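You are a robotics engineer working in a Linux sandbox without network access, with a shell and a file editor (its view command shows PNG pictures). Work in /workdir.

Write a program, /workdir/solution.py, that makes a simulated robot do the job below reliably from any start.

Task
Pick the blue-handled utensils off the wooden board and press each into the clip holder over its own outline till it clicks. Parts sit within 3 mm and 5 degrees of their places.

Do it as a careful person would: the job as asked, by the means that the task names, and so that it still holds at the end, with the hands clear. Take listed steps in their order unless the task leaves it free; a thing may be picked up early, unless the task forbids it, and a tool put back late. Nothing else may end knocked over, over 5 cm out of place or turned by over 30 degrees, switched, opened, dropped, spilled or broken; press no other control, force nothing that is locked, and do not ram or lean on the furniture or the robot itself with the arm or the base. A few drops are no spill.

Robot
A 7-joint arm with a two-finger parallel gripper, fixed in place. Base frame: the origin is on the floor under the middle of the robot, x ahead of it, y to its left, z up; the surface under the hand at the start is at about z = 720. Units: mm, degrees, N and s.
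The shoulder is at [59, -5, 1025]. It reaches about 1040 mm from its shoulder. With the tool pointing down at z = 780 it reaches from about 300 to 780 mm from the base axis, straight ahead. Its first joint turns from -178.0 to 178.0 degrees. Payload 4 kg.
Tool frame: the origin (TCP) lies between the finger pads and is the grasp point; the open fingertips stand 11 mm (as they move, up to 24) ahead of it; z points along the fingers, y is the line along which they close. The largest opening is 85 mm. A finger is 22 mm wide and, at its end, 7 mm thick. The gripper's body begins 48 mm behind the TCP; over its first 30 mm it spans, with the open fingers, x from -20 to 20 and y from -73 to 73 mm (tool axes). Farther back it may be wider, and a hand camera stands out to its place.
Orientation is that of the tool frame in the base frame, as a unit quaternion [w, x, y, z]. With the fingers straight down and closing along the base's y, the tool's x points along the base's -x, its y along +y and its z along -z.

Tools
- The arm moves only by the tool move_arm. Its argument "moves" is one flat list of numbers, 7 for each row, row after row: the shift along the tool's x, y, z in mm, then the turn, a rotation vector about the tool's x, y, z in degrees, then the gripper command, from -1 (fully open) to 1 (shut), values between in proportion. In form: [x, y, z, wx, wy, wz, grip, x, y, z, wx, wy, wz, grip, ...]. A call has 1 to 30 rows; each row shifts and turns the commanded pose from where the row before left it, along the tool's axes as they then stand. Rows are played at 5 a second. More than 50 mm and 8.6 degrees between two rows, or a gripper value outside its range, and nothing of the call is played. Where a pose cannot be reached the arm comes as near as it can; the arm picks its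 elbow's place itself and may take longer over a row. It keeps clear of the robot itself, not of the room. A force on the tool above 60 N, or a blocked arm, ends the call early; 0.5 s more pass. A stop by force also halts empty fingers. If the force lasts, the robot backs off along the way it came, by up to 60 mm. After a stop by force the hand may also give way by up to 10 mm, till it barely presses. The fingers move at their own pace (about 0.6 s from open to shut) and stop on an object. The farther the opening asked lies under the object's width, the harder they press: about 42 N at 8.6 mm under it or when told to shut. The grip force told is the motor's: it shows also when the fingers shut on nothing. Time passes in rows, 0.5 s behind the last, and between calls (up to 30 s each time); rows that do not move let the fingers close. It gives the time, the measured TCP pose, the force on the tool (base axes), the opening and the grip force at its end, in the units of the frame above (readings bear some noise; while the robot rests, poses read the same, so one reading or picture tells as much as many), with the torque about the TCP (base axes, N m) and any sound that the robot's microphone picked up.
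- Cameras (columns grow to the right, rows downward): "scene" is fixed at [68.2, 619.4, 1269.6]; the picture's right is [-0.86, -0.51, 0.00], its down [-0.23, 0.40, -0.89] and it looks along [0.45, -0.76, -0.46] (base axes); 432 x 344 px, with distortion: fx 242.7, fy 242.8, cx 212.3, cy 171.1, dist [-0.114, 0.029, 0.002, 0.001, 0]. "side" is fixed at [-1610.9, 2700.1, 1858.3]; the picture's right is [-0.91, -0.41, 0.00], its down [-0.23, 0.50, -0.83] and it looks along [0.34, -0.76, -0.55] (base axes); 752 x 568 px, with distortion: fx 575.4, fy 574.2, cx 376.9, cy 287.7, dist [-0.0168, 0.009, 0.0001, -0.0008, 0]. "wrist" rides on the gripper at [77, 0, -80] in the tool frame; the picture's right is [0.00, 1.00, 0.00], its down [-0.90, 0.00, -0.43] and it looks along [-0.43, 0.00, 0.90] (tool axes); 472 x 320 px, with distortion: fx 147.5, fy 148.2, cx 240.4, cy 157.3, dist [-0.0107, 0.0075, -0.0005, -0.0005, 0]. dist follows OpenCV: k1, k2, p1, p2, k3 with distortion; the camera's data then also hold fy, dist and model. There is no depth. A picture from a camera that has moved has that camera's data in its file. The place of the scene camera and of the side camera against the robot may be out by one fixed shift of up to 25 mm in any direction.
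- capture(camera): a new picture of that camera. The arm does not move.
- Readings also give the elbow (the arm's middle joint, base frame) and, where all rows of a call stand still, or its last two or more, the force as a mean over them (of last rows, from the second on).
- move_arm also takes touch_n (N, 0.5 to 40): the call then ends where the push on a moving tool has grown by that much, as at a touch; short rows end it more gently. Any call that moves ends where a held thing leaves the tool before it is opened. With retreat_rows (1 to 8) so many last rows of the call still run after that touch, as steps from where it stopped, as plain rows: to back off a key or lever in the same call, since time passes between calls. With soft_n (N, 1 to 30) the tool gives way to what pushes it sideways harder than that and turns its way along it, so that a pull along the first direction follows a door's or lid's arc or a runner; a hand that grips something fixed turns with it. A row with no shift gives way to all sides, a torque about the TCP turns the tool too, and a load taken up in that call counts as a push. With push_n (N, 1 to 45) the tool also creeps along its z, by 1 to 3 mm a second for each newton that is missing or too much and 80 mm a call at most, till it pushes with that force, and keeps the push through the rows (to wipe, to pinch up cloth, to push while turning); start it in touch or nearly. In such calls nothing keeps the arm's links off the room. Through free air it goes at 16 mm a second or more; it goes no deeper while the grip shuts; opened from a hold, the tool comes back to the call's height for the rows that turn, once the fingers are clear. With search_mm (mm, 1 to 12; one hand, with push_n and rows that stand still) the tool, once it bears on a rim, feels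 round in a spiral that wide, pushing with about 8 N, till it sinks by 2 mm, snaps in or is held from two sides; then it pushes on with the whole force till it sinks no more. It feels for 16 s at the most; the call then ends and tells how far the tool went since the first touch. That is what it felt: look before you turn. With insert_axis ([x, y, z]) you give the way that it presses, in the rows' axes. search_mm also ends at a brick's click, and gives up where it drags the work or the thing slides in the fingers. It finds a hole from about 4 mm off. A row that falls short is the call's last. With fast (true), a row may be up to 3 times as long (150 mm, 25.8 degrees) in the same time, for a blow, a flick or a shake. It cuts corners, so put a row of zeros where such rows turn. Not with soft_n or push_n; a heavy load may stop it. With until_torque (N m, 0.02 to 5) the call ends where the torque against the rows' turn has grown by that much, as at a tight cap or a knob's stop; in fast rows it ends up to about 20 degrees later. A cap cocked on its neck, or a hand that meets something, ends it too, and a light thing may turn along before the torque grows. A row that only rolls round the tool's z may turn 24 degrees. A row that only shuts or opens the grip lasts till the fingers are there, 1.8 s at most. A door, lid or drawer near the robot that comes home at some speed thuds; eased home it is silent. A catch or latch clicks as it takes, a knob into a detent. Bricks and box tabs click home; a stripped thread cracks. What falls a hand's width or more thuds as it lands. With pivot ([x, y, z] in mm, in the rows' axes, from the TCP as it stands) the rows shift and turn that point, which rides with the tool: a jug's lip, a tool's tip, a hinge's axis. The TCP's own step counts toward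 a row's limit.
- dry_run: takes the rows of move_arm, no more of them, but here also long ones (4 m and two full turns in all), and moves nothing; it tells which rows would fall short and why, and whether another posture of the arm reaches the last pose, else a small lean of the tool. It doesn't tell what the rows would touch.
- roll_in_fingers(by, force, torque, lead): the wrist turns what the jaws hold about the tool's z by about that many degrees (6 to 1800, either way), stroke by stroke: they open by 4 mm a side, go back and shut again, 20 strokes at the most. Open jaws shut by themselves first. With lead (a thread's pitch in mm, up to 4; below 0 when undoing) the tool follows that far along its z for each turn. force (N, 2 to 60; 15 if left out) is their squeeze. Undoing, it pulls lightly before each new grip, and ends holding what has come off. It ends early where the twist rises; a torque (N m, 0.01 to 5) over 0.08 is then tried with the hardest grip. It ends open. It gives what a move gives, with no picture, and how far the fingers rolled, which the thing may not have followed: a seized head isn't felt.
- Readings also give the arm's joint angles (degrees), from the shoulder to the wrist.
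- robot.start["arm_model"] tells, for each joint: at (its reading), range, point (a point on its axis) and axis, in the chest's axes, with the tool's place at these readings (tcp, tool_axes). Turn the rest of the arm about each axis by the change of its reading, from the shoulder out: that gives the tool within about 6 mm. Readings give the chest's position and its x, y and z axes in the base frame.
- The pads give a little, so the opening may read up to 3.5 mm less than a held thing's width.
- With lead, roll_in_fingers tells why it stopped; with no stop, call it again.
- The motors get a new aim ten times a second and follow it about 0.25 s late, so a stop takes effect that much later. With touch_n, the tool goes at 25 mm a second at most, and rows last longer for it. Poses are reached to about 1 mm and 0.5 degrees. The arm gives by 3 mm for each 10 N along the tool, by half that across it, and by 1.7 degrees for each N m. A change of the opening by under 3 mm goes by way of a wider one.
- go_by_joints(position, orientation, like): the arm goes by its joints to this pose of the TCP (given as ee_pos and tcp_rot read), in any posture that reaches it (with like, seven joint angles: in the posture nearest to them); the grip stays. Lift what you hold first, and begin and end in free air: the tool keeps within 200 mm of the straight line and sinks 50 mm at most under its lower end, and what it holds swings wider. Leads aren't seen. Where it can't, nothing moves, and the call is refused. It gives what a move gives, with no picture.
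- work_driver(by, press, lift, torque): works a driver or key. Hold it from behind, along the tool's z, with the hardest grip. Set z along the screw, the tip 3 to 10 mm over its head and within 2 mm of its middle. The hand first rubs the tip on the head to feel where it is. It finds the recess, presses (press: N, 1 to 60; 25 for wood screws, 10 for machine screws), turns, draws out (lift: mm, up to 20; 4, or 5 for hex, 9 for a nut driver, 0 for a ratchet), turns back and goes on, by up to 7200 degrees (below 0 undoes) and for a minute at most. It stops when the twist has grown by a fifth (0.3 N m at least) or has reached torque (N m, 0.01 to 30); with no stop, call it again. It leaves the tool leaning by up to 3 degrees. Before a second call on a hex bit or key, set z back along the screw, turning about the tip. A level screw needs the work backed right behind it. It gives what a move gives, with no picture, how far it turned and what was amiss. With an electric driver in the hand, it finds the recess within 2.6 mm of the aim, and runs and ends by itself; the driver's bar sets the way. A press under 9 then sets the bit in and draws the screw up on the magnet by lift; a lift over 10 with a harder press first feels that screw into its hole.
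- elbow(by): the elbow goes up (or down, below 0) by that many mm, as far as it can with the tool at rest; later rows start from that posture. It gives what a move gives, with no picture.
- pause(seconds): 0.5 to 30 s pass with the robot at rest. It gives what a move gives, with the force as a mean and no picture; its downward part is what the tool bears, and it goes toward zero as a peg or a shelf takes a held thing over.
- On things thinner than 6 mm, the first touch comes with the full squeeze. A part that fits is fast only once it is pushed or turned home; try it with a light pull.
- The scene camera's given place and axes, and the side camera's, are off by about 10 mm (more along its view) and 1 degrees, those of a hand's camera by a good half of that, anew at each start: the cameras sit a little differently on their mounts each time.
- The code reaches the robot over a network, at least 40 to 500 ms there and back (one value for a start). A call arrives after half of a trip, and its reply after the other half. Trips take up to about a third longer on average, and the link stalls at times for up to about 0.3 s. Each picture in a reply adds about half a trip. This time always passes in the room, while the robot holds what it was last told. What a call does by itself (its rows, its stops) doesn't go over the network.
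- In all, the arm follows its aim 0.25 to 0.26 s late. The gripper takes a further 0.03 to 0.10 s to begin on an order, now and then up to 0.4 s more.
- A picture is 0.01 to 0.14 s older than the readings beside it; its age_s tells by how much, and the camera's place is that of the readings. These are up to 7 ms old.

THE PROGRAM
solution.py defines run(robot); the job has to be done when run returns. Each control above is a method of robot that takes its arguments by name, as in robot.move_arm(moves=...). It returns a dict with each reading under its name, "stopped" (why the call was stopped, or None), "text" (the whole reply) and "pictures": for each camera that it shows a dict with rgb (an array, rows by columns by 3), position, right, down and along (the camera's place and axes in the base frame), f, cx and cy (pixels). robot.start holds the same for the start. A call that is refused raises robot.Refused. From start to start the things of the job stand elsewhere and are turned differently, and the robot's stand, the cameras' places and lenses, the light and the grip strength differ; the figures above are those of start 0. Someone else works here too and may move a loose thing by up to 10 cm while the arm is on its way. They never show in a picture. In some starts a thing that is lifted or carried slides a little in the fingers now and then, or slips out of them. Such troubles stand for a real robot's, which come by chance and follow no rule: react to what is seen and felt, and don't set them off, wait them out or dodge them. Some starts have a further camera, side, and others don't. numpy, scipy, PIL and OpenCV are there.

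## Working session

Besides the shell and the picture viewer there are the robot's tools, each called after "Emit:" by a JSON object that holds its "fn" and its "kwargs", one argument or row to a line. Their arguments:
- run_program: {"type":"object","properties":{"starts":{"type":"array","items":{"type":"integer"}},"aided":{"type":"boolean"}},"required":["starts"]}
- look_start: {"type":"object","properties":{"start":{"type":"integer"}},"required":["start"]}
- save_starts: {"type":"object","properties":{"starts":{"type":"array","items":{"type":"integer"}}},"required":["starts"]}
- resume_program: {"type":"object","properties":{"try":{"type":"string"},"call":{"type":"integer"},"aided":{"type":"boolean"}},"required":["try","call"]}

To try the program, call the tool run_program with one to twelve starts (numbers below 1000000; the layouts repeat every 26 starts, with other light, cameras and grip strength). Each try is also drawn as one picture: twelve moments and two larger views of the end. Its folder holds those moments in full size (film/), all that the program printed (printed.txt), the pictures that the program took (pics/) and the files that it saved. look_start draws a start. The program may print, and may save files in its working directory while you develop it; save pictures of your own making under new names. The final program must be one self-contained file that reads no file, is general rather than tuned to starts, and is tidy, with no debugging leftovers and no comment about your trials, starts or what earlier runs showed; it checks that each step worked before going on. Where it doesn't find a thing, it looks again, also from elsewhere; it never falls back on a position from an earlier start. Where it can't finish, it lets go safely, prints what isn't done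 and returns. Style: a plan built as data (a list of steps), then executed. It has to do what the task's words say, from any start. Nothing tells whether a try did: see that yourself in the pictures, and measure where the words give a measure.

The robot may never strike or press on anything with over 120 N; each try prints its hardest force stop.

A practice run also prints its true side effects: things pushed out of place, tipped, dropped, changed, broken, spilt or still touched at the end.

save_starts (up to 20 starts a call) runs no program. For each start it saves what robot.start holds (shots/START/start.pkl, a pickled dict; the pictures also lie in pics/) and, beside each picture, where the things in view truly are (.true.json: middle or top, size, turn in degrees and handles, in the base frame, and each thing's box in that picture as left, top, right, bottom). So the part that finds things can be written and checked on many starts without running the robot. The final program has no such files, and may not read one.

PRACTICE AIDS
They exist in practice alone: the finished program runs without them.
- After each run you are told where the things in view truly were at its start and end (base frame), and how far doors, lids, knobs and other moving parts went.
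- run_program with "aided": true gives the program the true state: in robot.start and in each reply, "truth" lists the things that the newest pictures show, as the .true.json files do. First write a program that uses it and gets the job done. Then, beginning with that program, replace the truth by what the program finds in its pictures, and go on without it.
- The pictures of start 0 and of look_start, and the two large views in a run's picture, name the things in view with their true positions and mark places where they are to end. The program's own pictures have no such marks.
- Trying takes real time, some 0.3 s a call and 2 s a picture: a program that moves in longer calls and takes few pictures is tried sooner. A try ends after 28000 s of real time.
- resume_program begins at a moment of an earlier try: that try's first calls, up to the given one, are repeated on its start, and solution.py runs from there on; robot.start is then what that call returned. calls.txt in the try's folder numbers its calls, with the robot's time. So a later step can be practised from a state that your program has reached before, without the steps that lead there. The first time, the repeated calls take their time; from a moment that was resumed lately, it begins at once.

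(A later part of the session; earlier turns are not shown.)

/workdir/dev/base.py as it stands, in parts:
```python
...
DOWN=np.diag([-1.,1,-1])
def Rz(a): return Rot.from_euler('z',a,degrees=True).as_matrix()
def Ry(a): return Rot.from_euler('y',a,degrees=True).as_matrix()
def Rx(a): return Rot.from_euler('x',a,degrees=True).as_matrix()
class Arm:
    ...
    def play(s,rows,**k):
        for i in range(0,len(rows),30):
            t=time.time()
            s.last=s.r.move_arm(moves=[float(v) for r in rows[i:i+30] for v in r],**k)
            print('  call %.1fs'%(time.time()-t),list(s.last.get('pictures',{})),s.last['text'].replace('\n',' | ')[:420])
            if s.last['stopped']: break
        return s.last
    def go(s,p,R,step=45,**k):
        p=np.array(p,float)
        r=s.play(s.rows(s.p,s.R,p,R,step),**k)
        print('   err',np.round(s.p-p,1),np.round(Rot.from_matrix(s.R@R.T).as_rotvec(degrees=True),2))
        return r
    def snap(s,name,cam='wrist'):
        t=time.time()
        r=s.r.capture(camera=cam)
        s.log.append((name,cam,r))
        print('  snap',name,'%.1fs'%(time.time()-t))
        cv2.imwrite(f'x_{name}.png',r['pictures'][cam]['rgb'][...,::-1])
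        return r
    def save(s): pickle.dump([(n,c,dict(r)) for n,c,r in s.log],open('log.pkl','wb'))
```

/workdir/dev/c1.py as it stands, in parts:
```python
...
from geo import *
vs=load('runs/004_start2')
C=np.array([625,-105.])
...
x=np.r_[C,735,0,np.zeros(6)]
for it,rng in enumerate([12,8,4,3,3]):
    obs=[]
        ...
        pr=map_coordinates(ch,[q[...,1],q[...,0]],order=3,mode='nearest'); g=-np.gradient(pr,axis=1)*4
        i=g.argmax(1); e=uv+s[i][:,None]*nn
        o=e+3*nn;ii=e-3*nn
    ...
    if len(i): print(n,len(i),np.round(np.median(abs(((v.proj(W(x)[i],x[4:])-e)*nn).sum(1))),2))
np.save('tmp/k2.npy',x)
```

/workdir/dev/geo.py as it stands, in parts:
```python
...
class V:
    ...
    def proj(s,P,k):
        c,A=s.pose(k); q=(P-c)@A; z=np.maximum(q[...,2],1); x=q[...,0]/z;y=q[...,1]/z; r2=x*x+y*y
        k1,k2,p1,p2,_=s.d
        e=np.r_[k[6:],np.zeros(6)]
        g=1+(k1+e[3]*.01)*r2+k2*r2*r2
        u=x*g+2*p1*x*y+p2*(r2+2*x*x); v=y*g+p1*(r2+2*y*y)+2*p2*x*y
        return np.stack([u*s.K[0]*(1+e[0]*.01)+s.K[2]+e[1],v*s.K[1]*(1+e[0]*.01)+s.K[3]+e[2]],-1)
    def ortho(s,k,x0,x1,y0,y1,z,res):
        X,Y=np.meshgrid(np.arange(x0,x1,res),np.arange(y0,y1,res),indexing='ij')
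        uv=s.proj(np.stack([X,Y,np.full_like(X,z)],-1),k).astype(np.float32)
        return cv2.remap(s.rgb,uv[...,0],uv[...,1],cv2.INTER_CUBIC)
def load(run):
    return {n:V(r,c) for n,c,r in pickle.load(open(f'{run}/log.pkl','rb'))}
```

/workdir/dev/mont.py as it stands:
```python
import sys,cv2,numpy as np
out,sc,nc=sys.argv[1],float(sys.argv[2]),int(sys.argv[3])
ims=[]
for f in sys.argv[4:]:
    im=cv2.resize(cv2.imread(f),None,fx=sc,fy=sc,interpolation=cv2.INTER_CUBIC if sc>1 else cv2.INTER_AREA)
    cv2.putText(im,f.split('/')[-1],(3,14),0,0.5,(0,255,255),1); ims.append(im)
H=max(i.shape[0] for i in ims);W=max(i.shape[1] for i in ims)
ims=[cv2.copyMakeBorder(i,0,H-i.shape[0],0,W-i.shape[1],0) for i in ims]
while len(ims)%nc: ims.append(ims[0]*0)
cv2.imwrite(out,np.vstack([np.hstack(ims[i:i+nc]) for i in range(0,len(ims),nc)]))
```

```bash
cd /workdir; sed -i "s/s.log.append((name,cam,r))/s.log.append((name,cam,{**s.last,**r}))/" dev/base.py
sed -i "s/print('  call %.1fs'%(time.time()-t),list(s.last.get('pictures',{})),s.last\['text'\].replace('\\\\n',' | ')\[:420\])/print('  ',s.last['text'].replace('\\\\n',' | ').split('| chest')[0], s.last['stopped'] or '')/" dev/base.py; grep -n "print" dev/base.py
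cat > dev/e2.py <<'EOF'
def run(robot):
    a=Arm(robot)
    T={t['name']:t for t in robot.start['truth']}
    h=np.array(T['utensil clip holder']['centre'])
    try:
        a.go([h[0],h[1],900],DOWN); a.snap('h900')
        a.go([h[0]+40,h[1],880],Ry(25)@DOWN); a.snap('t1')
        a.go([h[0]-10,h[1],820],Ry(25)@DOWN); a.snap('t2')
        a.go([h[0]+70,h[1],820],Ry(25)@DOWN); a.snap('t3')
        a.go([h[0]-80,h[1],850],Ry(-15)@DOWN); a.snap('t4')
        a.go([h[0],h[1]+60,850],Rx(-30)@DOWN); a.snap('t5')
        a.go([h[0],h[1]-60,850],Rx(30)@DOWN); a.snap('t6')
        a.go([h[0]-60,h[1]+190,800],Rx(-50)@Rz(-90)@DOWN); a.snap('s1')
        a.go([h[0]-60,h[1]+120,800],Rz(-90)@DOWN); a.snap('s2')
        a.go([h[0]-60,h[1],850],Rz(-179)@DOWN); a.snap('b1')
        a.go([h[0]-60,h[1],795],Rz(-179)@DOWN); a.snap('b2')
        a.go([h[0]-130,h[1],795],Rz(-179)@DOWN); a.snap('b3')
        a.go([h[0]-100,h[1],850],Ry(20)@Rz(-179)@DOWN); a.snap('b4')
        for g in (-.5,0,.3,.5,1):
            a.grip=g; a.play([[0]*6+[g]]); a.snap(f'g{g}')
        a.grip=-1
        a.go([h[0]-100,h[1]-200,900],Rz(-179)@DOWN); a.snap('w1')
        a.go([h[0]-100,h[1]+330,900],Rz(-179)@DOWN); a.snap('w2')
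    finally: a.save()
EOF
cat dev/base.py dev/e2.py > solution.py
```

```text
28:            print('  ',s.last['text'].replace('\n',' | ').split('| chest')[0], s.last['stopped'] or '')
34:        print('   err',np.round(s.p-p,1),np.round(Rot.from_matrix(s.R@R.T).as_rotvec(degrees=True),2))
40:        print('  snap',name,'%.1fs'%(time.time()-t))
```

Emit:
{"fn": "run_program", "kwargs": {
  "starts": [2],
  "aided": true
}}

```text
start 2: the program ran to its end; ended at 35 s after 40 calls; force stops 0; side effects: none; picture: runs/005_start2/film.png
truly, at the start (base frame, mm): blue-handled portion scoop middle [615.0, 278.0, 741.0], turned -87.0 degrees; blue-handled basting brush middle [620.0, 354.0, 740.0], turned 88.0 degrees; blue-handled whisk middle [631.0, 202.0, 747.0], turned 93.0 degrees; blue-handled lemon reamer middle [594.0, -442.0, 737.0], turned 93.0 degrees; blue-handled meat mallet middle [625.0, -313.0, 744.0], turned 92.0 degrees; utensil clip holder middle [625.0, -105.0, 750.0], turned -90.0 degrees; long wooden board middle [660.0, -15.0, 726.0], turned -90.0 degrees; dessert fork middle [802.0, -60.0, 742.0], turned 93.0 degrees; soup spoon middle [795.0, -310.0, 738.0], turned 84.0 degrees
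truly, at the end (base frame, mm): blue-handled portion scoop middle [615.0, 278.0, 741.0], turned -87.0 degrees; blue-handled basting brush middle [620.0, 354.0, 740.0], turned 88.0 degrees; blue-handled whisk middle [631.0, 202.0, 747.0], turned 93.0 degrees; blue-handled lemon reamer middle [594.0, -442.0, 737.0], turned 93.0 degrees; blue-handled meat mallet middle [625.0, -313.0, 744.0], turned 92.0 degrees; utensil clip holder middle [625.0, -105.0, 750.0], turned -90.0 degrees; long wooden board middle [660.0, -15.0, 726.0], turned -90.0 degrees; dessert fork middle [802.0, -60.0, 742.0], turned 93.0 degrees; red-handled portion scoop middle [795.0, 260.0, 741.0], turned 4.0 degrees; soup spoon middle [795.0, -310.0, 738.0], turned 84.0 degrees
 | grasp_force: 0.2 | joint angles: [52.1, 86.6, 103.7, 107.0, -86.9, 79.0, -175.4] | elbow: [330.2, 322.3, 1046.0] | joints allow a turn about the tool's z of: [0.0, -350.0]  
  snap g0 0.6s
   t: 29.3 | ee_pos: [588.2, -19.2, 819.0] | tcp_rot: [0.191, 0.425, 0.882, -0.068] | contact_force: [-0.5, -0.1, 0.0] | mean force: [0.02, -0.15, -0.01] | moment: [0.01, -0.01, 0.01] | gripper_width: 29.9 | grasp_force: 0.0 | joint angles: [52.1, 86.6, 103.7, 107.0, -86.9, 79.0, -175.4] | elbow: [330.2, 322.3, 1046.0] | joints allow a turn about the tool's z of: [0.0, -350.0]  
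  snap g0.3 0.5s
   t: 30.7 | ee_pos: [588.2, -19.2, 819.0] | tcp_rot: [0.191, 0.425, 0.882, -0.068] | contact_force: [-0.1, -0.2, 0.0] | mean force: [0.13, -0.16, -0.17] | moment: [-0.04, -0.02, 0.01] | gripper_width: 21.2 | grasp_force: 0.1 | joint angles: [52.1, 86.6, 103.7, 107.0, -86.9, 79.0, -175.4] | elbow: [330.2, 322.3, 1046.0] | joints allow a turn about the tool's z of: [0.0, -350.0]  
  snap g0.5 0.9s
   t: 32.1 | ee_pos: [588.2, -19.2, 819.0] | tcp_rot: [0.191, 0.425, 0.882, -0.068] | contact_force: [-0.6, -0.1, 0.7] | mean force: [-0.25, -0.06, -0.09] | moment: [0.03, -0.01, -0.01] | gripper_width: 0.5 | grasp_force: 26.3 | joint angles: [52.1, 86.6, 103.7, 107.0, -86.9, 79.0, -175.4] | elbow: [330.2, 322.3, 1046.0] | joints allow a turn about the tool's z of: [0.0, -350.0]  
  snap g1 0.5s
   t: 33.3 | ee_pos: [588.1, -19.2, 819.0] | tcp_rot: [0.191, 0.425, 0.882, -0.068] | contact_force: [0.5, -0.1, -0.7] | moment: [-0.02, 0.01, 0.01] | gripper_width: 85.1 | grasp_force: 0.0 | joint angles: [52.1, 86.6, 103.7, 107.0, -86.9, 79.0, -175.4] | elbow: [330.2, 322.3, 1046.0] | out of reach, approached as far as the arm can: row 1 (row 1: joint 7 at its end (1 is at the shoulder); short by 18.0 mm and 8.0 degrees) | joints allow a turn about the tool's z of: [0.0, -350.0]  
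   err [ 63.1 285.8 -81. ] [-27.36   9.47 125.42]
  snap w1 0.6s
   t: 34.5 | ee_pos: [588.2, -19.2, 819.0] | tcp_rot: [0.19, 0.425, 0.882, -0.068] | contact_force: [0.9, -0.2, -0.1] | moment: [-0.02, -0.01, -0.03] | gripper_width: 85.1 | grasp_force: 0.0 | joint angles: [52.1, 86.6, 103.7, 107.0, -86.9, 79.0, -175.4] | elbow: [330.2, 322.3, 1046.0] | out of reach, approached as far as the arm can: row 1 (row 1: joint 7 at its end (1 is at the shoulder); short by 16.0 mm and 8.0 degrees) | joints allow a turn about the tool's z of: [0.0, -350.0]  
   err [  63.2 -244.2  -81. ] [-27.22   9.47 125.44]
  snap w2 0.7s
```

```bash
cd /workdir; grep -v snap runs/005_start2/printed.txt | sed -E 's/\| (contact_force|moment|mean force|grasp_force|gripper_width)[^|]*//g' | cut -c1-330 | head -22; f=runs/005_start2; python3 dev/mont.py tmp/a.png 1.15 3 $f/x_t{1,2,3,4,5,6}.png $f/x_s1.png $f/x_g0.3.png $f/x_g0.5.png
```

```text
   t: 1.4 | ee_pos: [626.4, -104.3, 898.8] | tcp_rot: [-0.002, 0.0, 1.0, -0.001] | joint angles: [8.4, 46.7, 38.3, 70.9, -28.2, 71.8, -150.4] | elbow: [366.9, 36.7, 1312.4] | joints allow a turn about the tool's z of: [40.0, -360.0]  
   err [ 1.4  0.7 -1.2] [-0.11  0.23  0.  ]
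   t: 4.2 | ee_pos: [657.8, -105.0, 883.3] | tcp_rot: [-0.185, 0.0, 0.983, -0.002] | joint angles: [-8.1, 74.3, 4.7, 9.6, -0.7, 117.2, -170.1] | elbow: [460.0, -59.0, 1138.5] | out of reach, approached as far as the arm can: row 4 (row 4: joint 6 at its end (1 is at the shoulder); short by 7.0 mm and 3.0 degrees) | joints allow 
   err [-7.2  0.   3.3] [-0.22 -3.68  0.05]
   t: 6.1 | ee_pos: [615.1, -105.1, 820.4] | tcp_rot: [-0.217, -0.001, 0.976, 0.003] | joint angles: [-7.7, 68.1, 4.8, 36.7, -0.3, 100.1, -169.5] | elbow: [448.1, -53.4, 1178.0] | joints allow a turn about the tool's z of: [10.0, -360.0]  
   err [ 0.1 -0.1  0.4] [0.36 0.07 0.04]
   t: 8.0 | ee_pos: [652.4, -105.2, 819.7] | tcp_rot: [-0.215, -0.001, 0.977, 0.001] | joint angles: [-8.1, 80.9, 5.5, 7.2, -1.4, 116.4, -170.1] | elbow: [469.9, -61.0, 1091.5] | out of reach, approached as far as the arm can: row 2 (row 2: joint 6 at its end (1 is at the shoulder); short by 41.0 mm and 0.0 degrees) | joints all
   err [-42.6  -0.2  -0.3] [ 0.14 -0.18  0.09]
   t: 11.1 | ee_pos: [545.3, -103.5, 852.4] | tcp_rot: [0.129, 0.003, 0.992, -0.001] | joint angles: [-6.1, 30.3, 11.6, 108.9, -20.5, 28.3, -147.9] | elbow: [272.1, -28.8, 1387.1] | joints allow a turn about the tool's z of: [70.0, -360.0]  
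   err [0.3 1.5 2.4] [-0.07  0.18 -0.36]
   t: 13.2 | ee_pos: [625.6, -44.7, 848.6] | tcp_rot: [0.002, -0.001, 0.966, -0.258] | joint angles: [35.9, 57.4, 51.1, 77.5, -12.9, 59.5, -175.1] | elbow: [353.9, 203.3, 1246.7] | joints allow a turn about the tool's z of: [30.0, -360.0]  
   err [ 0.6  0.3 -1.4] [ 0.09 -0.19  0.17]
   t: 15.7 | ee_pos: [624.2, -165.2, 851.3] | tcp_rot: [-0.002, 0.001, 0.966, 0.258] | joint angles: [-20.6, 59.6, 22.9, 55.0, -43.2, 89.5, -135.2] | elbow: [400.0, -133.7, 1233.0] | joints allow a turn about the tool's z of: [40.0, -350.0]  
   err [-0.8 -0.2  1.3] [-0.09  0.25 -0.05]
   t: 19.1 | ee_pos: [589.4, -20.4, 820.1] | tcp_rot: [0.195, 0.421, 0.883, -0.073] | joint angles: [53.4, 78.5, 94.8, 107.1, -81.3, 67.3, -176.0] | elbow: [314.7, 324.5, 1103.5] | out of reach, approached as far as the arm can: row 9 (row 9: joint 7 at its end (1 is at the shoulder); short by 4.0 mm and 2.0 degrees) | joints al
   err [  24.4 -105.4   20.1] [25.7   7.06 39.21]
   t: 20.5 | ee_pos: [588.2, -19.1, 818.9] | tcp_rot: [0.191, 0.425, 0.882, -0.069] | joint angles: [52.2, 86.6, 103.7, 107.0, -86.8, 79.0, -175.5] | elbow: [325.1, 323.0, 1041.4] | out of reach, approached as far as the arm can: row 1 (row 1: joint 7 at its end (1 is at the shoulder); short by 7.0 mm and 7.0 degrees) | joints a
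   err [ 23.2 -34.1  18.9] [-21.62 -10.14  38.  ]
   t: 21.7 | ee_pos: [588.2, -19.2, 819.0] | tcp_rot: [0.191, 0.425, 0.882, -0.068] | joint angles: [52.1, 86.6, 103.7, 107.0, -86.9, 79.0, -175.4] | elbow: [330.2, 322.3, 1046.0] | out of reach, approached as far as the arm can: row 1 (row 1: joint 7 at its end (1 is at the shoulder); short by 6.0 mm and 8.0 degrees) | joints a
   err [ 23.2  85.8 -31. ] [-27.36   9.47 125.42]
   t: 22.9 | ee_pos: [588.1, -19.2, 819.0] | tcp_rot: [0.191, 0.425, 0.882, -0.068] | joint angles: [52.1, 86.6, 103.7, 107.0, -86.9, 79.0, -175.4] | elbow: [330.2, 322.3, 1046.0] | out of reach, approached as far as the arm can: row 1 (row 1: joint 7 at its end (1 is at the shoulder); short by 5.0 mm and 8.0 degrees) | joints a
   err [23.1 85.8 24. ] [-27.36   9.47 125.42]
```

View /workdir/tmp/a.png

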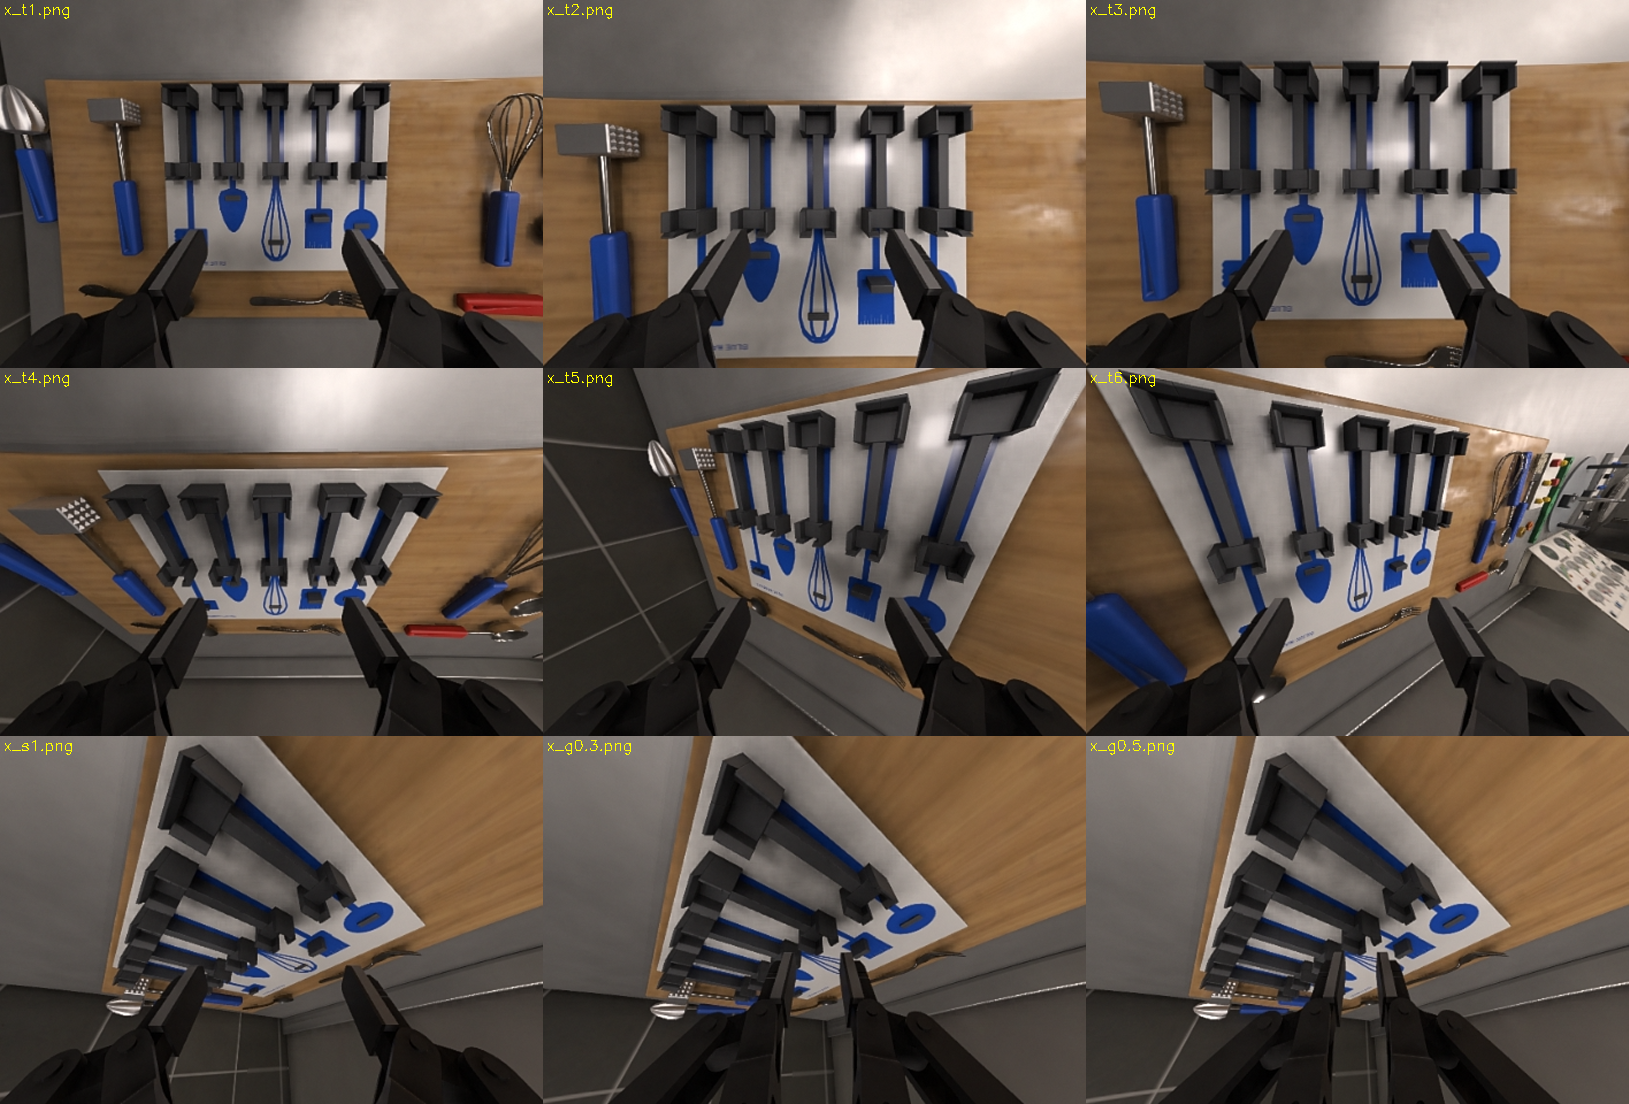

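```bash
cd /workdir; python3 - <<'EOF'
s=open('dev/c1.py').read()
s=s.replace("vs=load('runs/004_start2')","vs=load('runs/004_start2'); v2=load('runs/005_start2'); vs.update({k+'_':v2[k] for k in 't1 t2 t3 t4 t5 t6 s1'.split()})\nnp.set_printoptions(suppress=True,linewidth=200)")
s=s.replace("i=g.argmax(1); e=uv+s[i][:,None]*nn","i=g[:,1:-1].argmax(1)+1; j=np.arange(len(i)); a,b,c=g[j,i-1],g[j,i],g[j,i+1]; e=uv+(s[i]+.25*np.clip(.5*(a-c)/(a-2*b+c-1e-9),-1,1))[:,None]*nn")
s=s.replace("[12,8,4,3,3]","[12,8,4,3,3,3,3]").replace("it==2","it==4")
open('dev/c1.py','w').write(s)
EOF
python3 dev/c1.py
```

```text
[ 624.5  -104.38  738.98    0.06    1.5    -5.44    9.59    0.42    0.09    0.11] 1322 0.1718530932838495
[ 624.64 -104.36  739.38    0.04    1.33   -5.05    9.36    0.46    0.11    0.13] 1638 0.16937451026908745
[ 624.64 -104.36  739.38    0.04    1.32   -5.06    9.36    0.46    0.11    0.13] 1640 0.16915008830994405
[ 624.64 -104.36  739.38    0.04    1.33   -5.06    9.36    0.46    0.11    0.13] 1640 0.16983321405519786
[ 624.64 -104.36  739.38    0.04    1.33   -5.06    9.36    0.46    0.11    0.13] 1640 0.16973560094088214
[ 624.57 -104.37  739.41    0.03    1.23   -5.38    9.15    0.56    0.08    0.14    0.02   -0.22   -0.59    0.12] 1640 0.13017646523812687
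[ 624.57 -104.37  739.41    0.03    1.23   -5.38    9.14    0.56    0.08    0.14    0.02   -0.22   -0.59    0.12] 1640 0.13012964060226975
h900 135 0.12
h830 117 0.27
h800 112 0.16
h800b 83 0.16
h800c 79 0.14
side1 60 0.08
side2 78 0.09
side3 53 0.14
back1 49 0.12
left 63 0.34
right 40 0.18
t1_ 97 0.05
t2_ 90 0.1
t3_ 91 0.16
t4_ 120 0.27
t5_ 120 0.15
t6_ 130 0.11
s1_ 123 0.07
```

```bash
cd /workdir; cat > dev/o1.py <<'EOF'
import sys; sys.path.insert(0,'dev')
from geo import *
vs=load('runs/004_start2'); v2=load('runs/005_start2'); vs.update({k+'_':v2[k] for k in 't1 t2 t3 t4 t5 t6 s1'.split()})
x=np.load('tmp/k2.npy'); k=x[4:]; C=x[:2]
def tile(n,z,x0,x1,y0,y1,res,step=10,gam=.6):
    im=vs[n].ortho(k,C[0]+x0,C[0]+x1,C[1]+y0,C[1]+y1,z,res)[...,::-1]
    im=((im/255.)**gam*255).astype(np.uint8).copy()
    for a in range(int(np.ceil(x0/step))*step,x1,step):
        r=int((a-x0)/res); cv2.line(im,(0,r),(8,r),(0,0,255),1); cv2.putText(im,str(a),(9,r+4),0,.35,(0,0,255),1)
        for b in range(int(np.ceil(y0/step))*step,y1,step):
            c=int((b-y0)/res); cv2.circle(im,(c,r),1,(0,0,255),-1)
    for b in range(int(np.ceil(y0/step))*step,y1,step):
        c=int((b-y0)/res); cv2.putText(im,str(b),(c-8,22),0,.33,(0,0,255),1)
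    cv2.putText(im,f'{n} z{z}',(30,10),0,.4,(0,255,255),1)
    return im
if __name__=='__main__':
    cv2.imwrite('tmp/a.png',np.vstack([tile('t3_',739.4,-135,135,-160,160,.33)[:0],tile('h800c',739.4,-20,135,-160,160,.22),tile('t3_',739.4,-20,135,-160,160,.22)]))
    cv2.imwrite('tmp/b.png',np.hstack([tile('h800',768,-130,10,-30,30,.14),tile('h800b',768,-130,10,-30,30,.14),tile('back1',768,-130,10,-30,30,.14),tile('t2_',768,-130,10,-30,30,.14)]))
EOF
python3 dev/o1.py
```

```text
Traceback (most recent call last):
  File "/workdir/dev/o1.py", line 17, in <module>
    cv2.imwrite('tmp/a.png',np.vstack([tile('t3_',739.4,-135,135,-160,160,.33)[:0],tile('h800c',739.4,-20,135,-160,160,.22),tile('t3_',739.4,-20,135,-160,160,.22)]))
                            ~~~~~~~~~^^^^^^^^^^^^^^^^^^^^^^^^^^^^^^^^^^^^^^^^^^^^^^^^^^^^^^^^^^^^^^^^^^^^^^^^^^^^^^^^^^^^^^^^^^^^^^^^^^^^^^^^^^^^^^^^^^^^^^^^^^^^^^^
ValueError: all the input array dimensions except for the concatenation axis must match exactly, but along dimension 1, the array at index 0 has size 970 and the array at index 1 has size 1455
```

View /workdir/tmp/a.png

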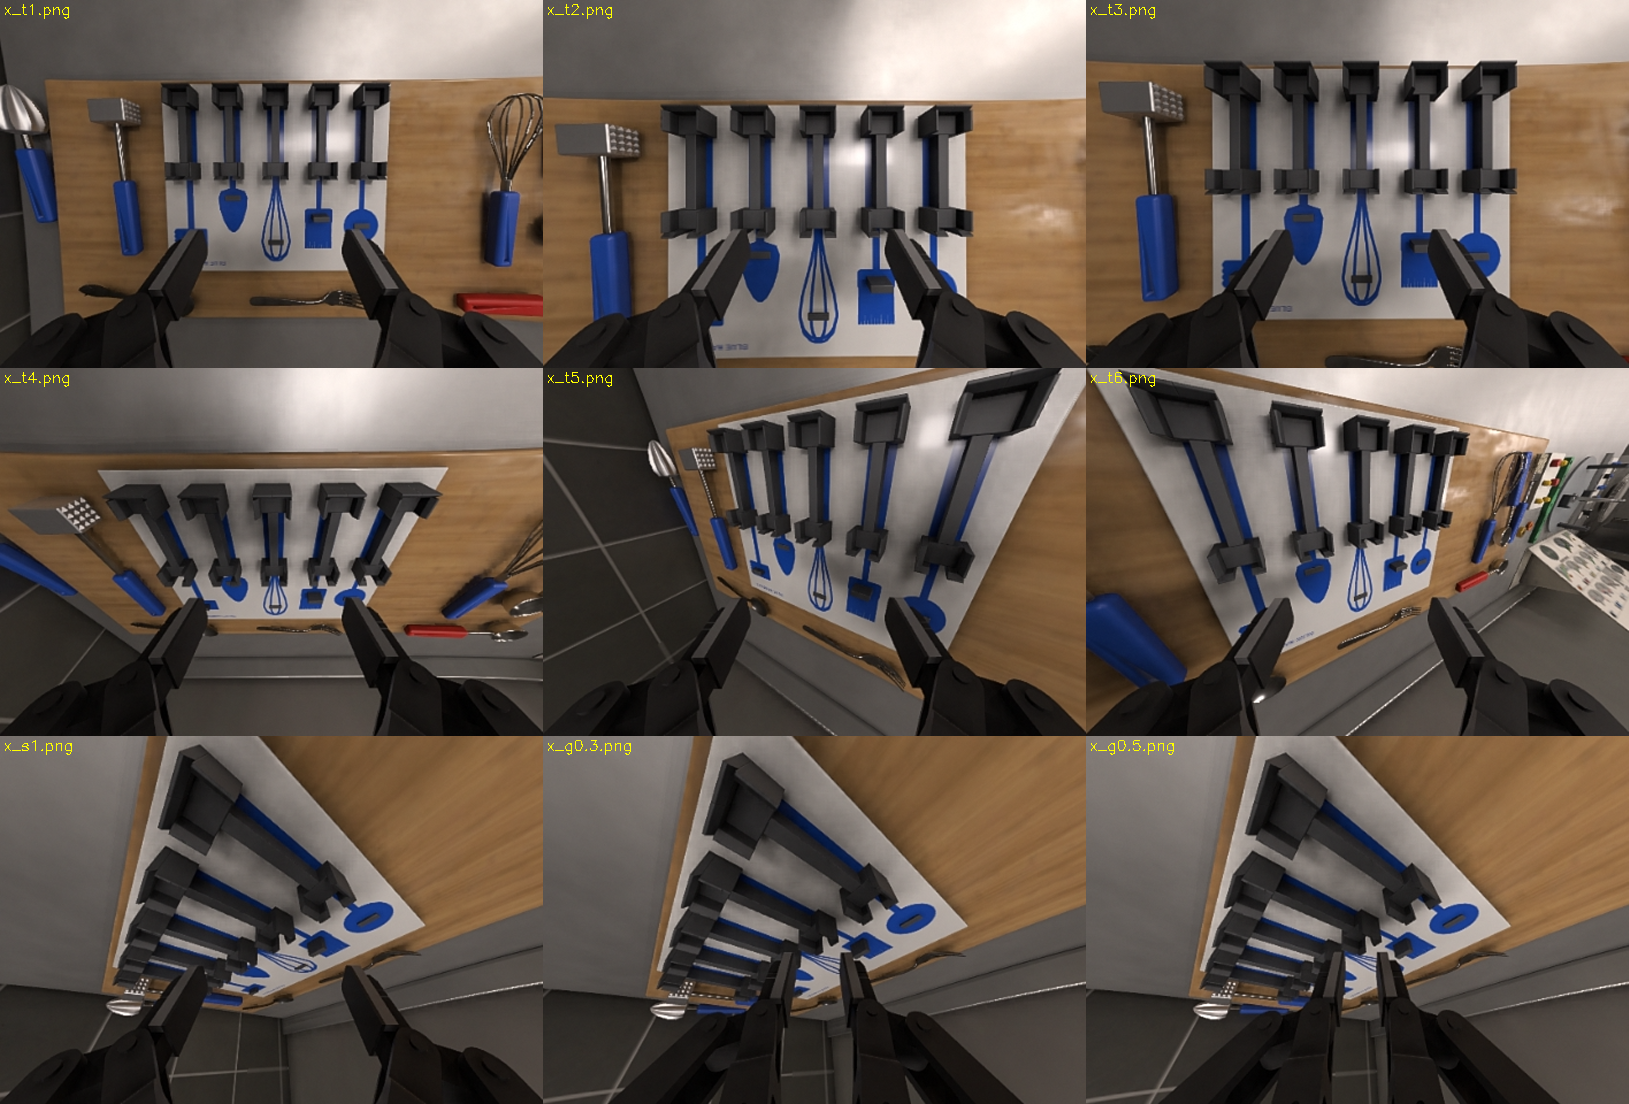

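View /workdir/tmp/b.png

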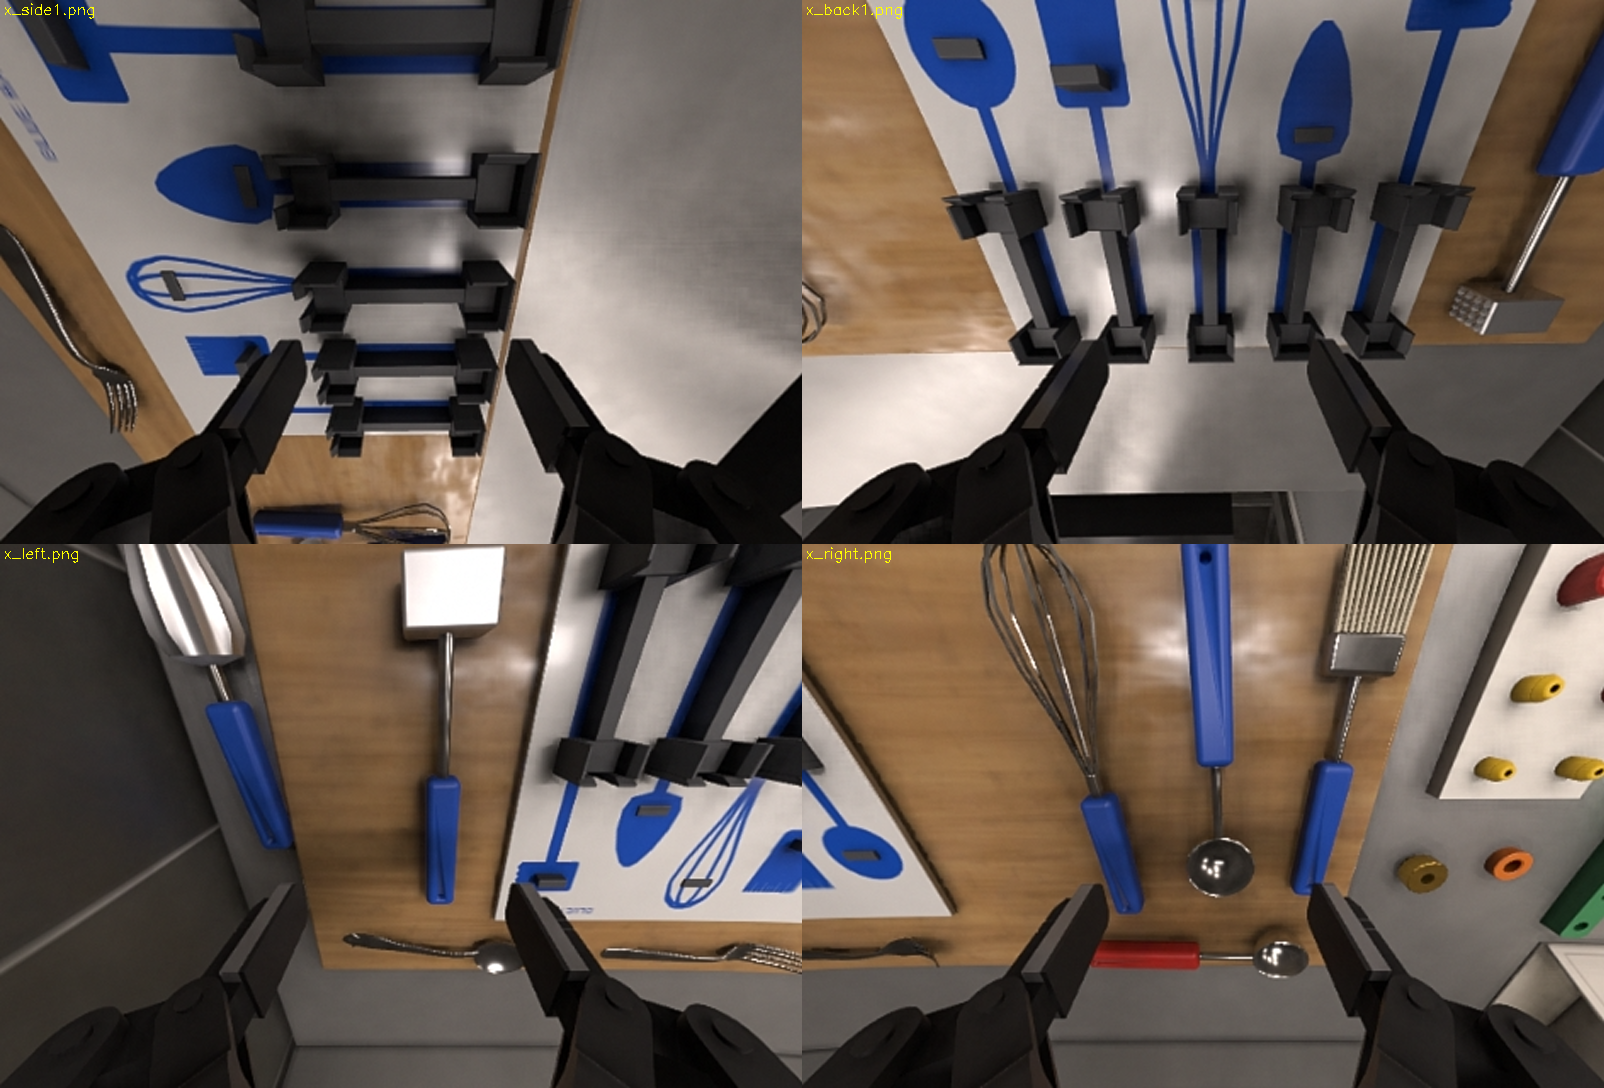

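```bash
cd /workdir; sed -i "s/tile('t3_',739.4,-135,135,-160,160,.33)\[:0\],tile('h800c',739.4,-20,135,-160,160,.22),tile('t3_',739.4,-20,135,-160,160,.22)/tile('h800c',739.4,-20,135,-160,160,.22)/" dev/o1.py; python3 dev/o1.py && echo ok
```

```text
ok
```

View /workdir/tmp/a.png

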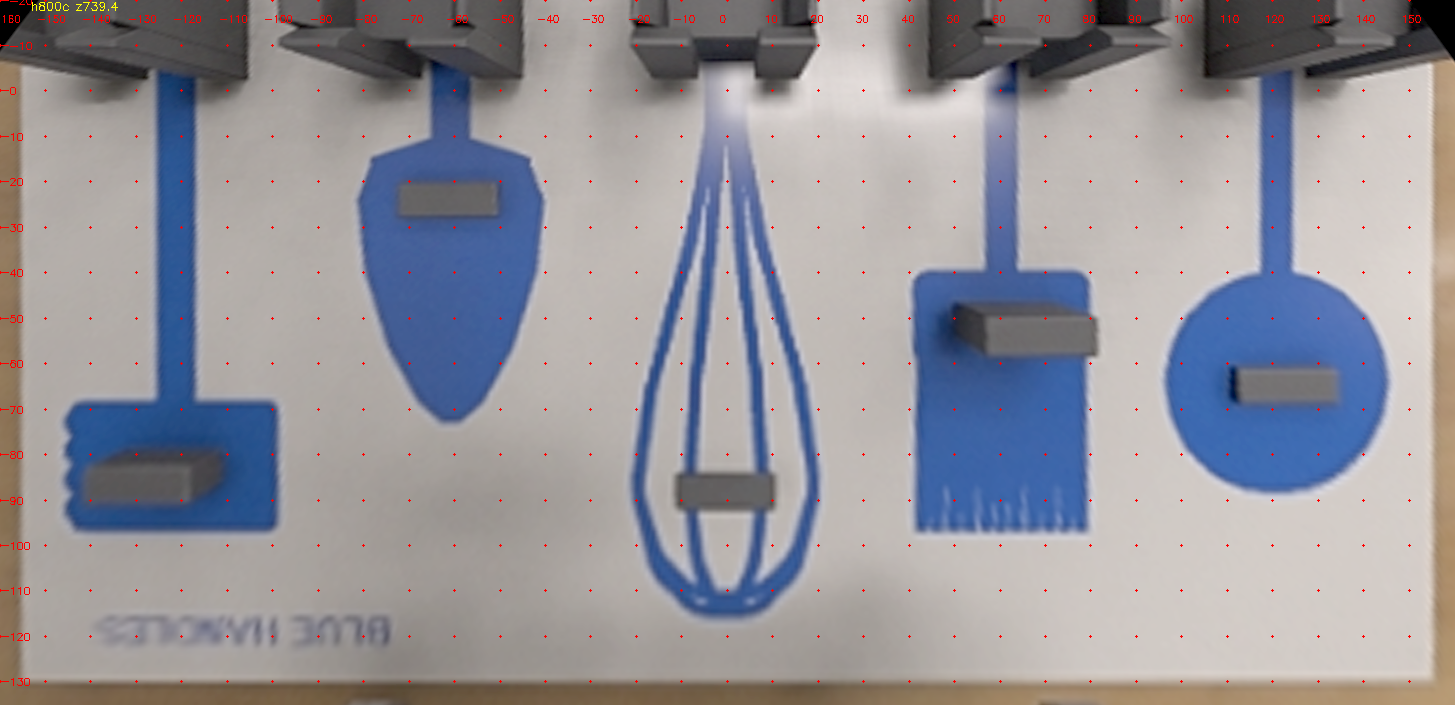

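View /workdir/tmp/b.png

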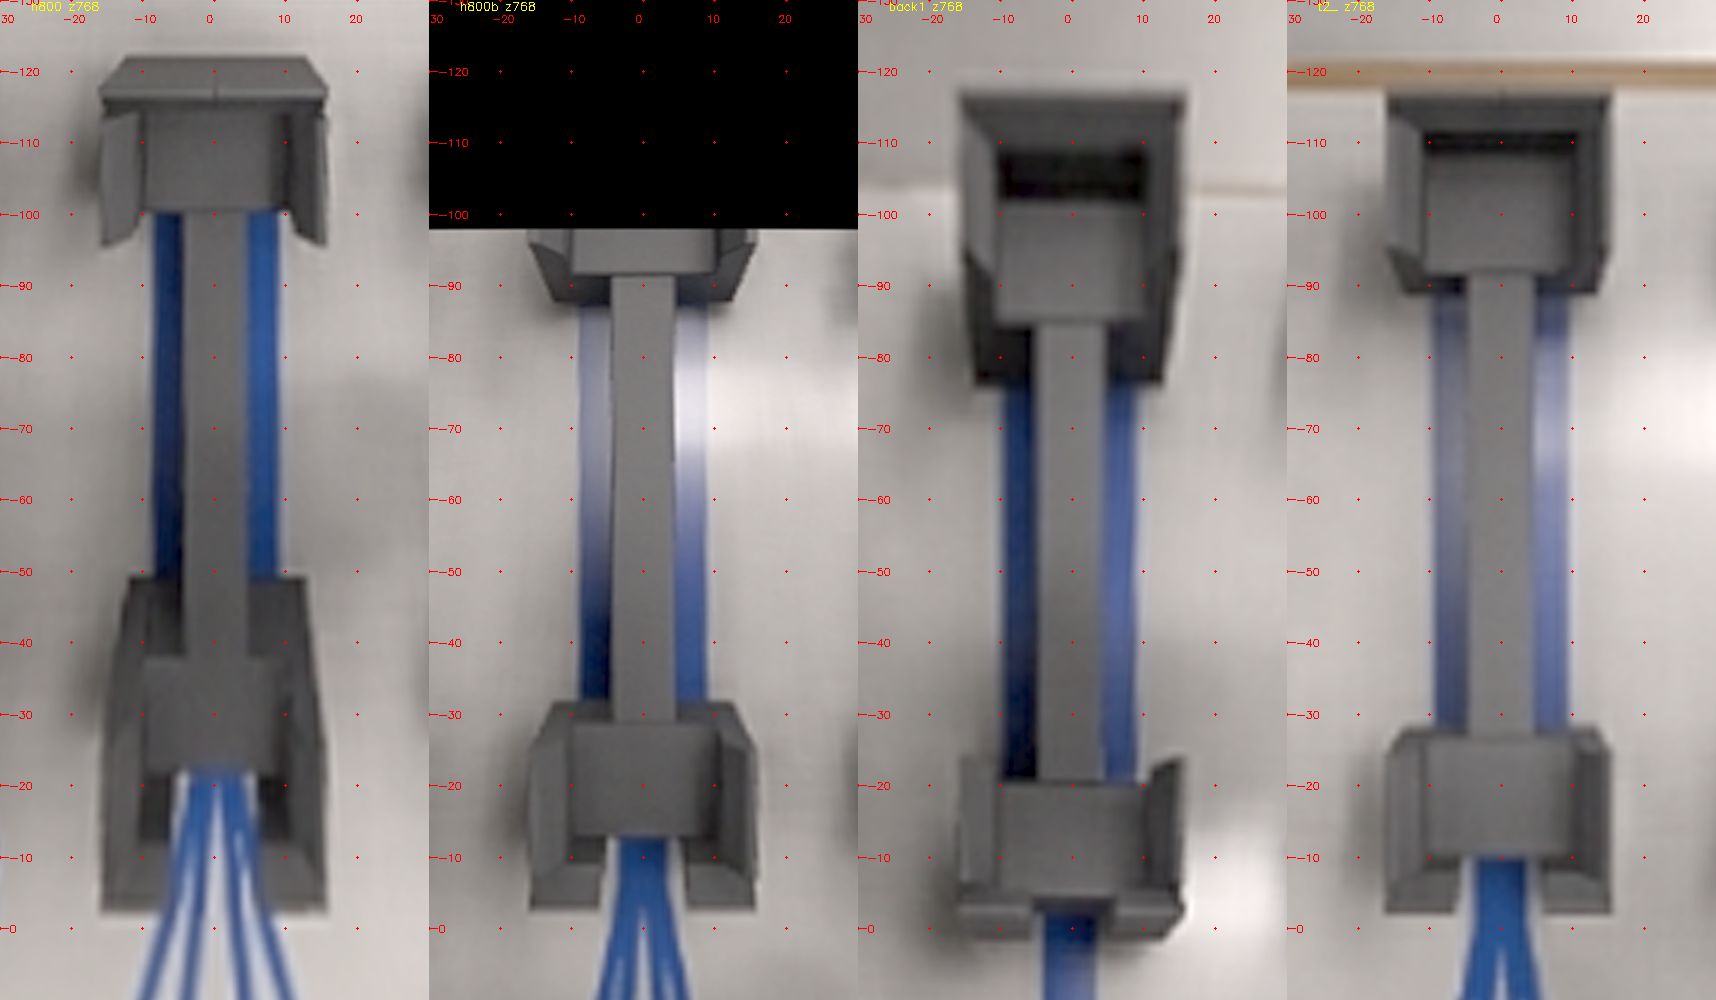

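```bash
cd /workdir; cat > dev/o2.py <<'EOF'
import sys; sys.path.insert(0,'dev')
from o1 import *
cv2.imwrite('tmp/a.png',np.hstack([tile('left',720,-200,380,-450,-150,.7,20,.45),tile('t5_',720,-200,380,-450,-150,.7,20,.45),tile('h900',720,-200,380,-450,-150,.7,20,.45)]))
EOF
python3 dev/o2.py && echo ok
```

```text
ok
```

View /workdir/tmp/a.png

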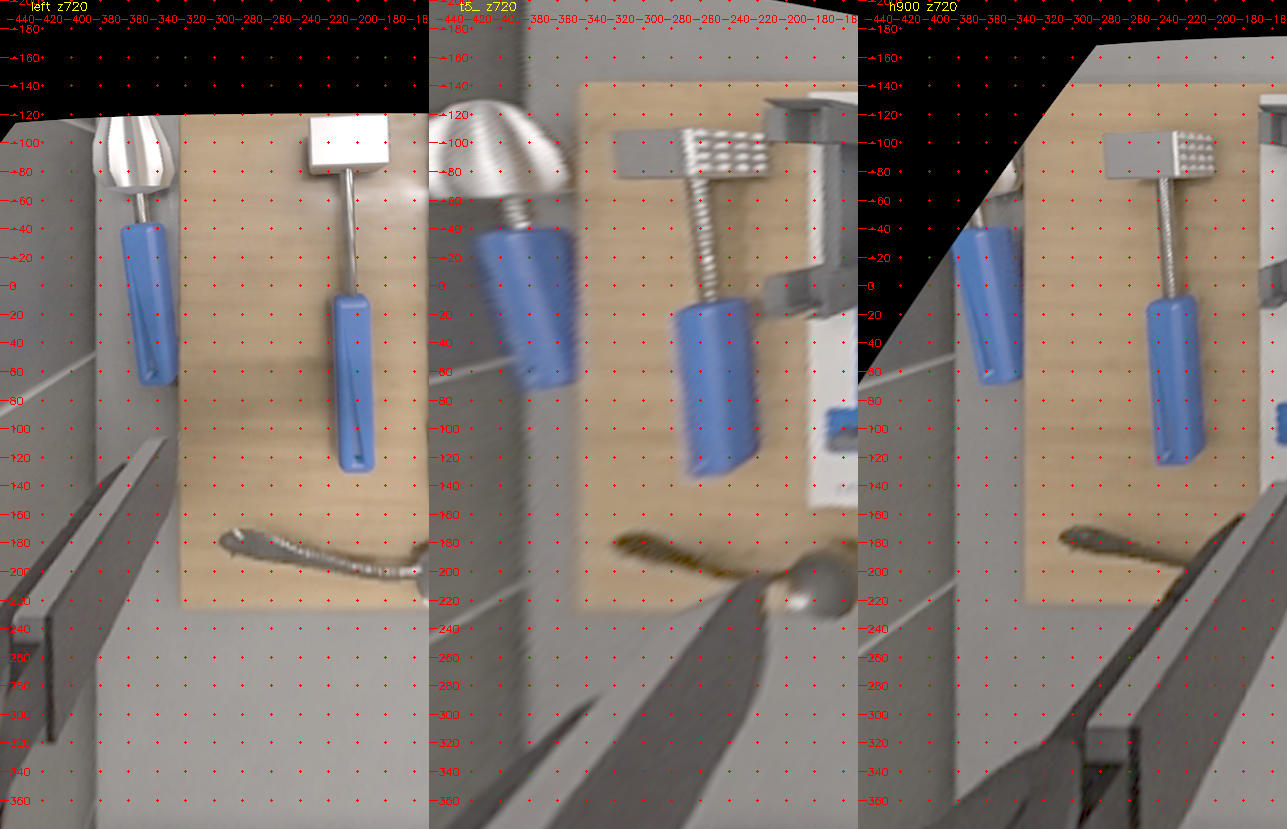

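```bash
cd /workdir; cat > dev/o3.py <<'EOF'
import sys; sys.path.insert(0,'dev')
from o1 import *
# sweep a plane y=const and compare the tile pattern between views
names=['left','t5_','s1_','t4_','t1_']
X,Z=np.meshgrid(np.arange(400,950,2.),np.arange(1000,690,-2.))
def wall(n,y):
    v=vs[n];P=np.stack([X,np.full_like(X,y),Z],-1);uv=v.proj(P,k).astype(np.float32)
    g=cv2.remap(v.rgb.mean(2).astype(np.float32),uv[...,0],uv[...,1],cv2.INTER_LINEAR)
    return g
rows=[]
for y in (-487,-500,-515,-530,-545,-560):
    a,b,c=wall('left',y),wall('t5_',y),wall('s1_',y)
    rows.append(np.clip(np.stack([a,b,c],-1)*2.2,0,255).astype(np.uint8).copy()); cv2.putText(rows[-1],str(y),(5,15),0,.5,(255,255,255))
cv2.imwrite('tmp/a.png',cv2.resize(np.vstack([np.hstack(rows[:3]),np.hstack(rows[3:])]),None,fx=1.7,fy=1.7))
EOF
python3 dev/o3.py && echo ok
```

```text
ok
```

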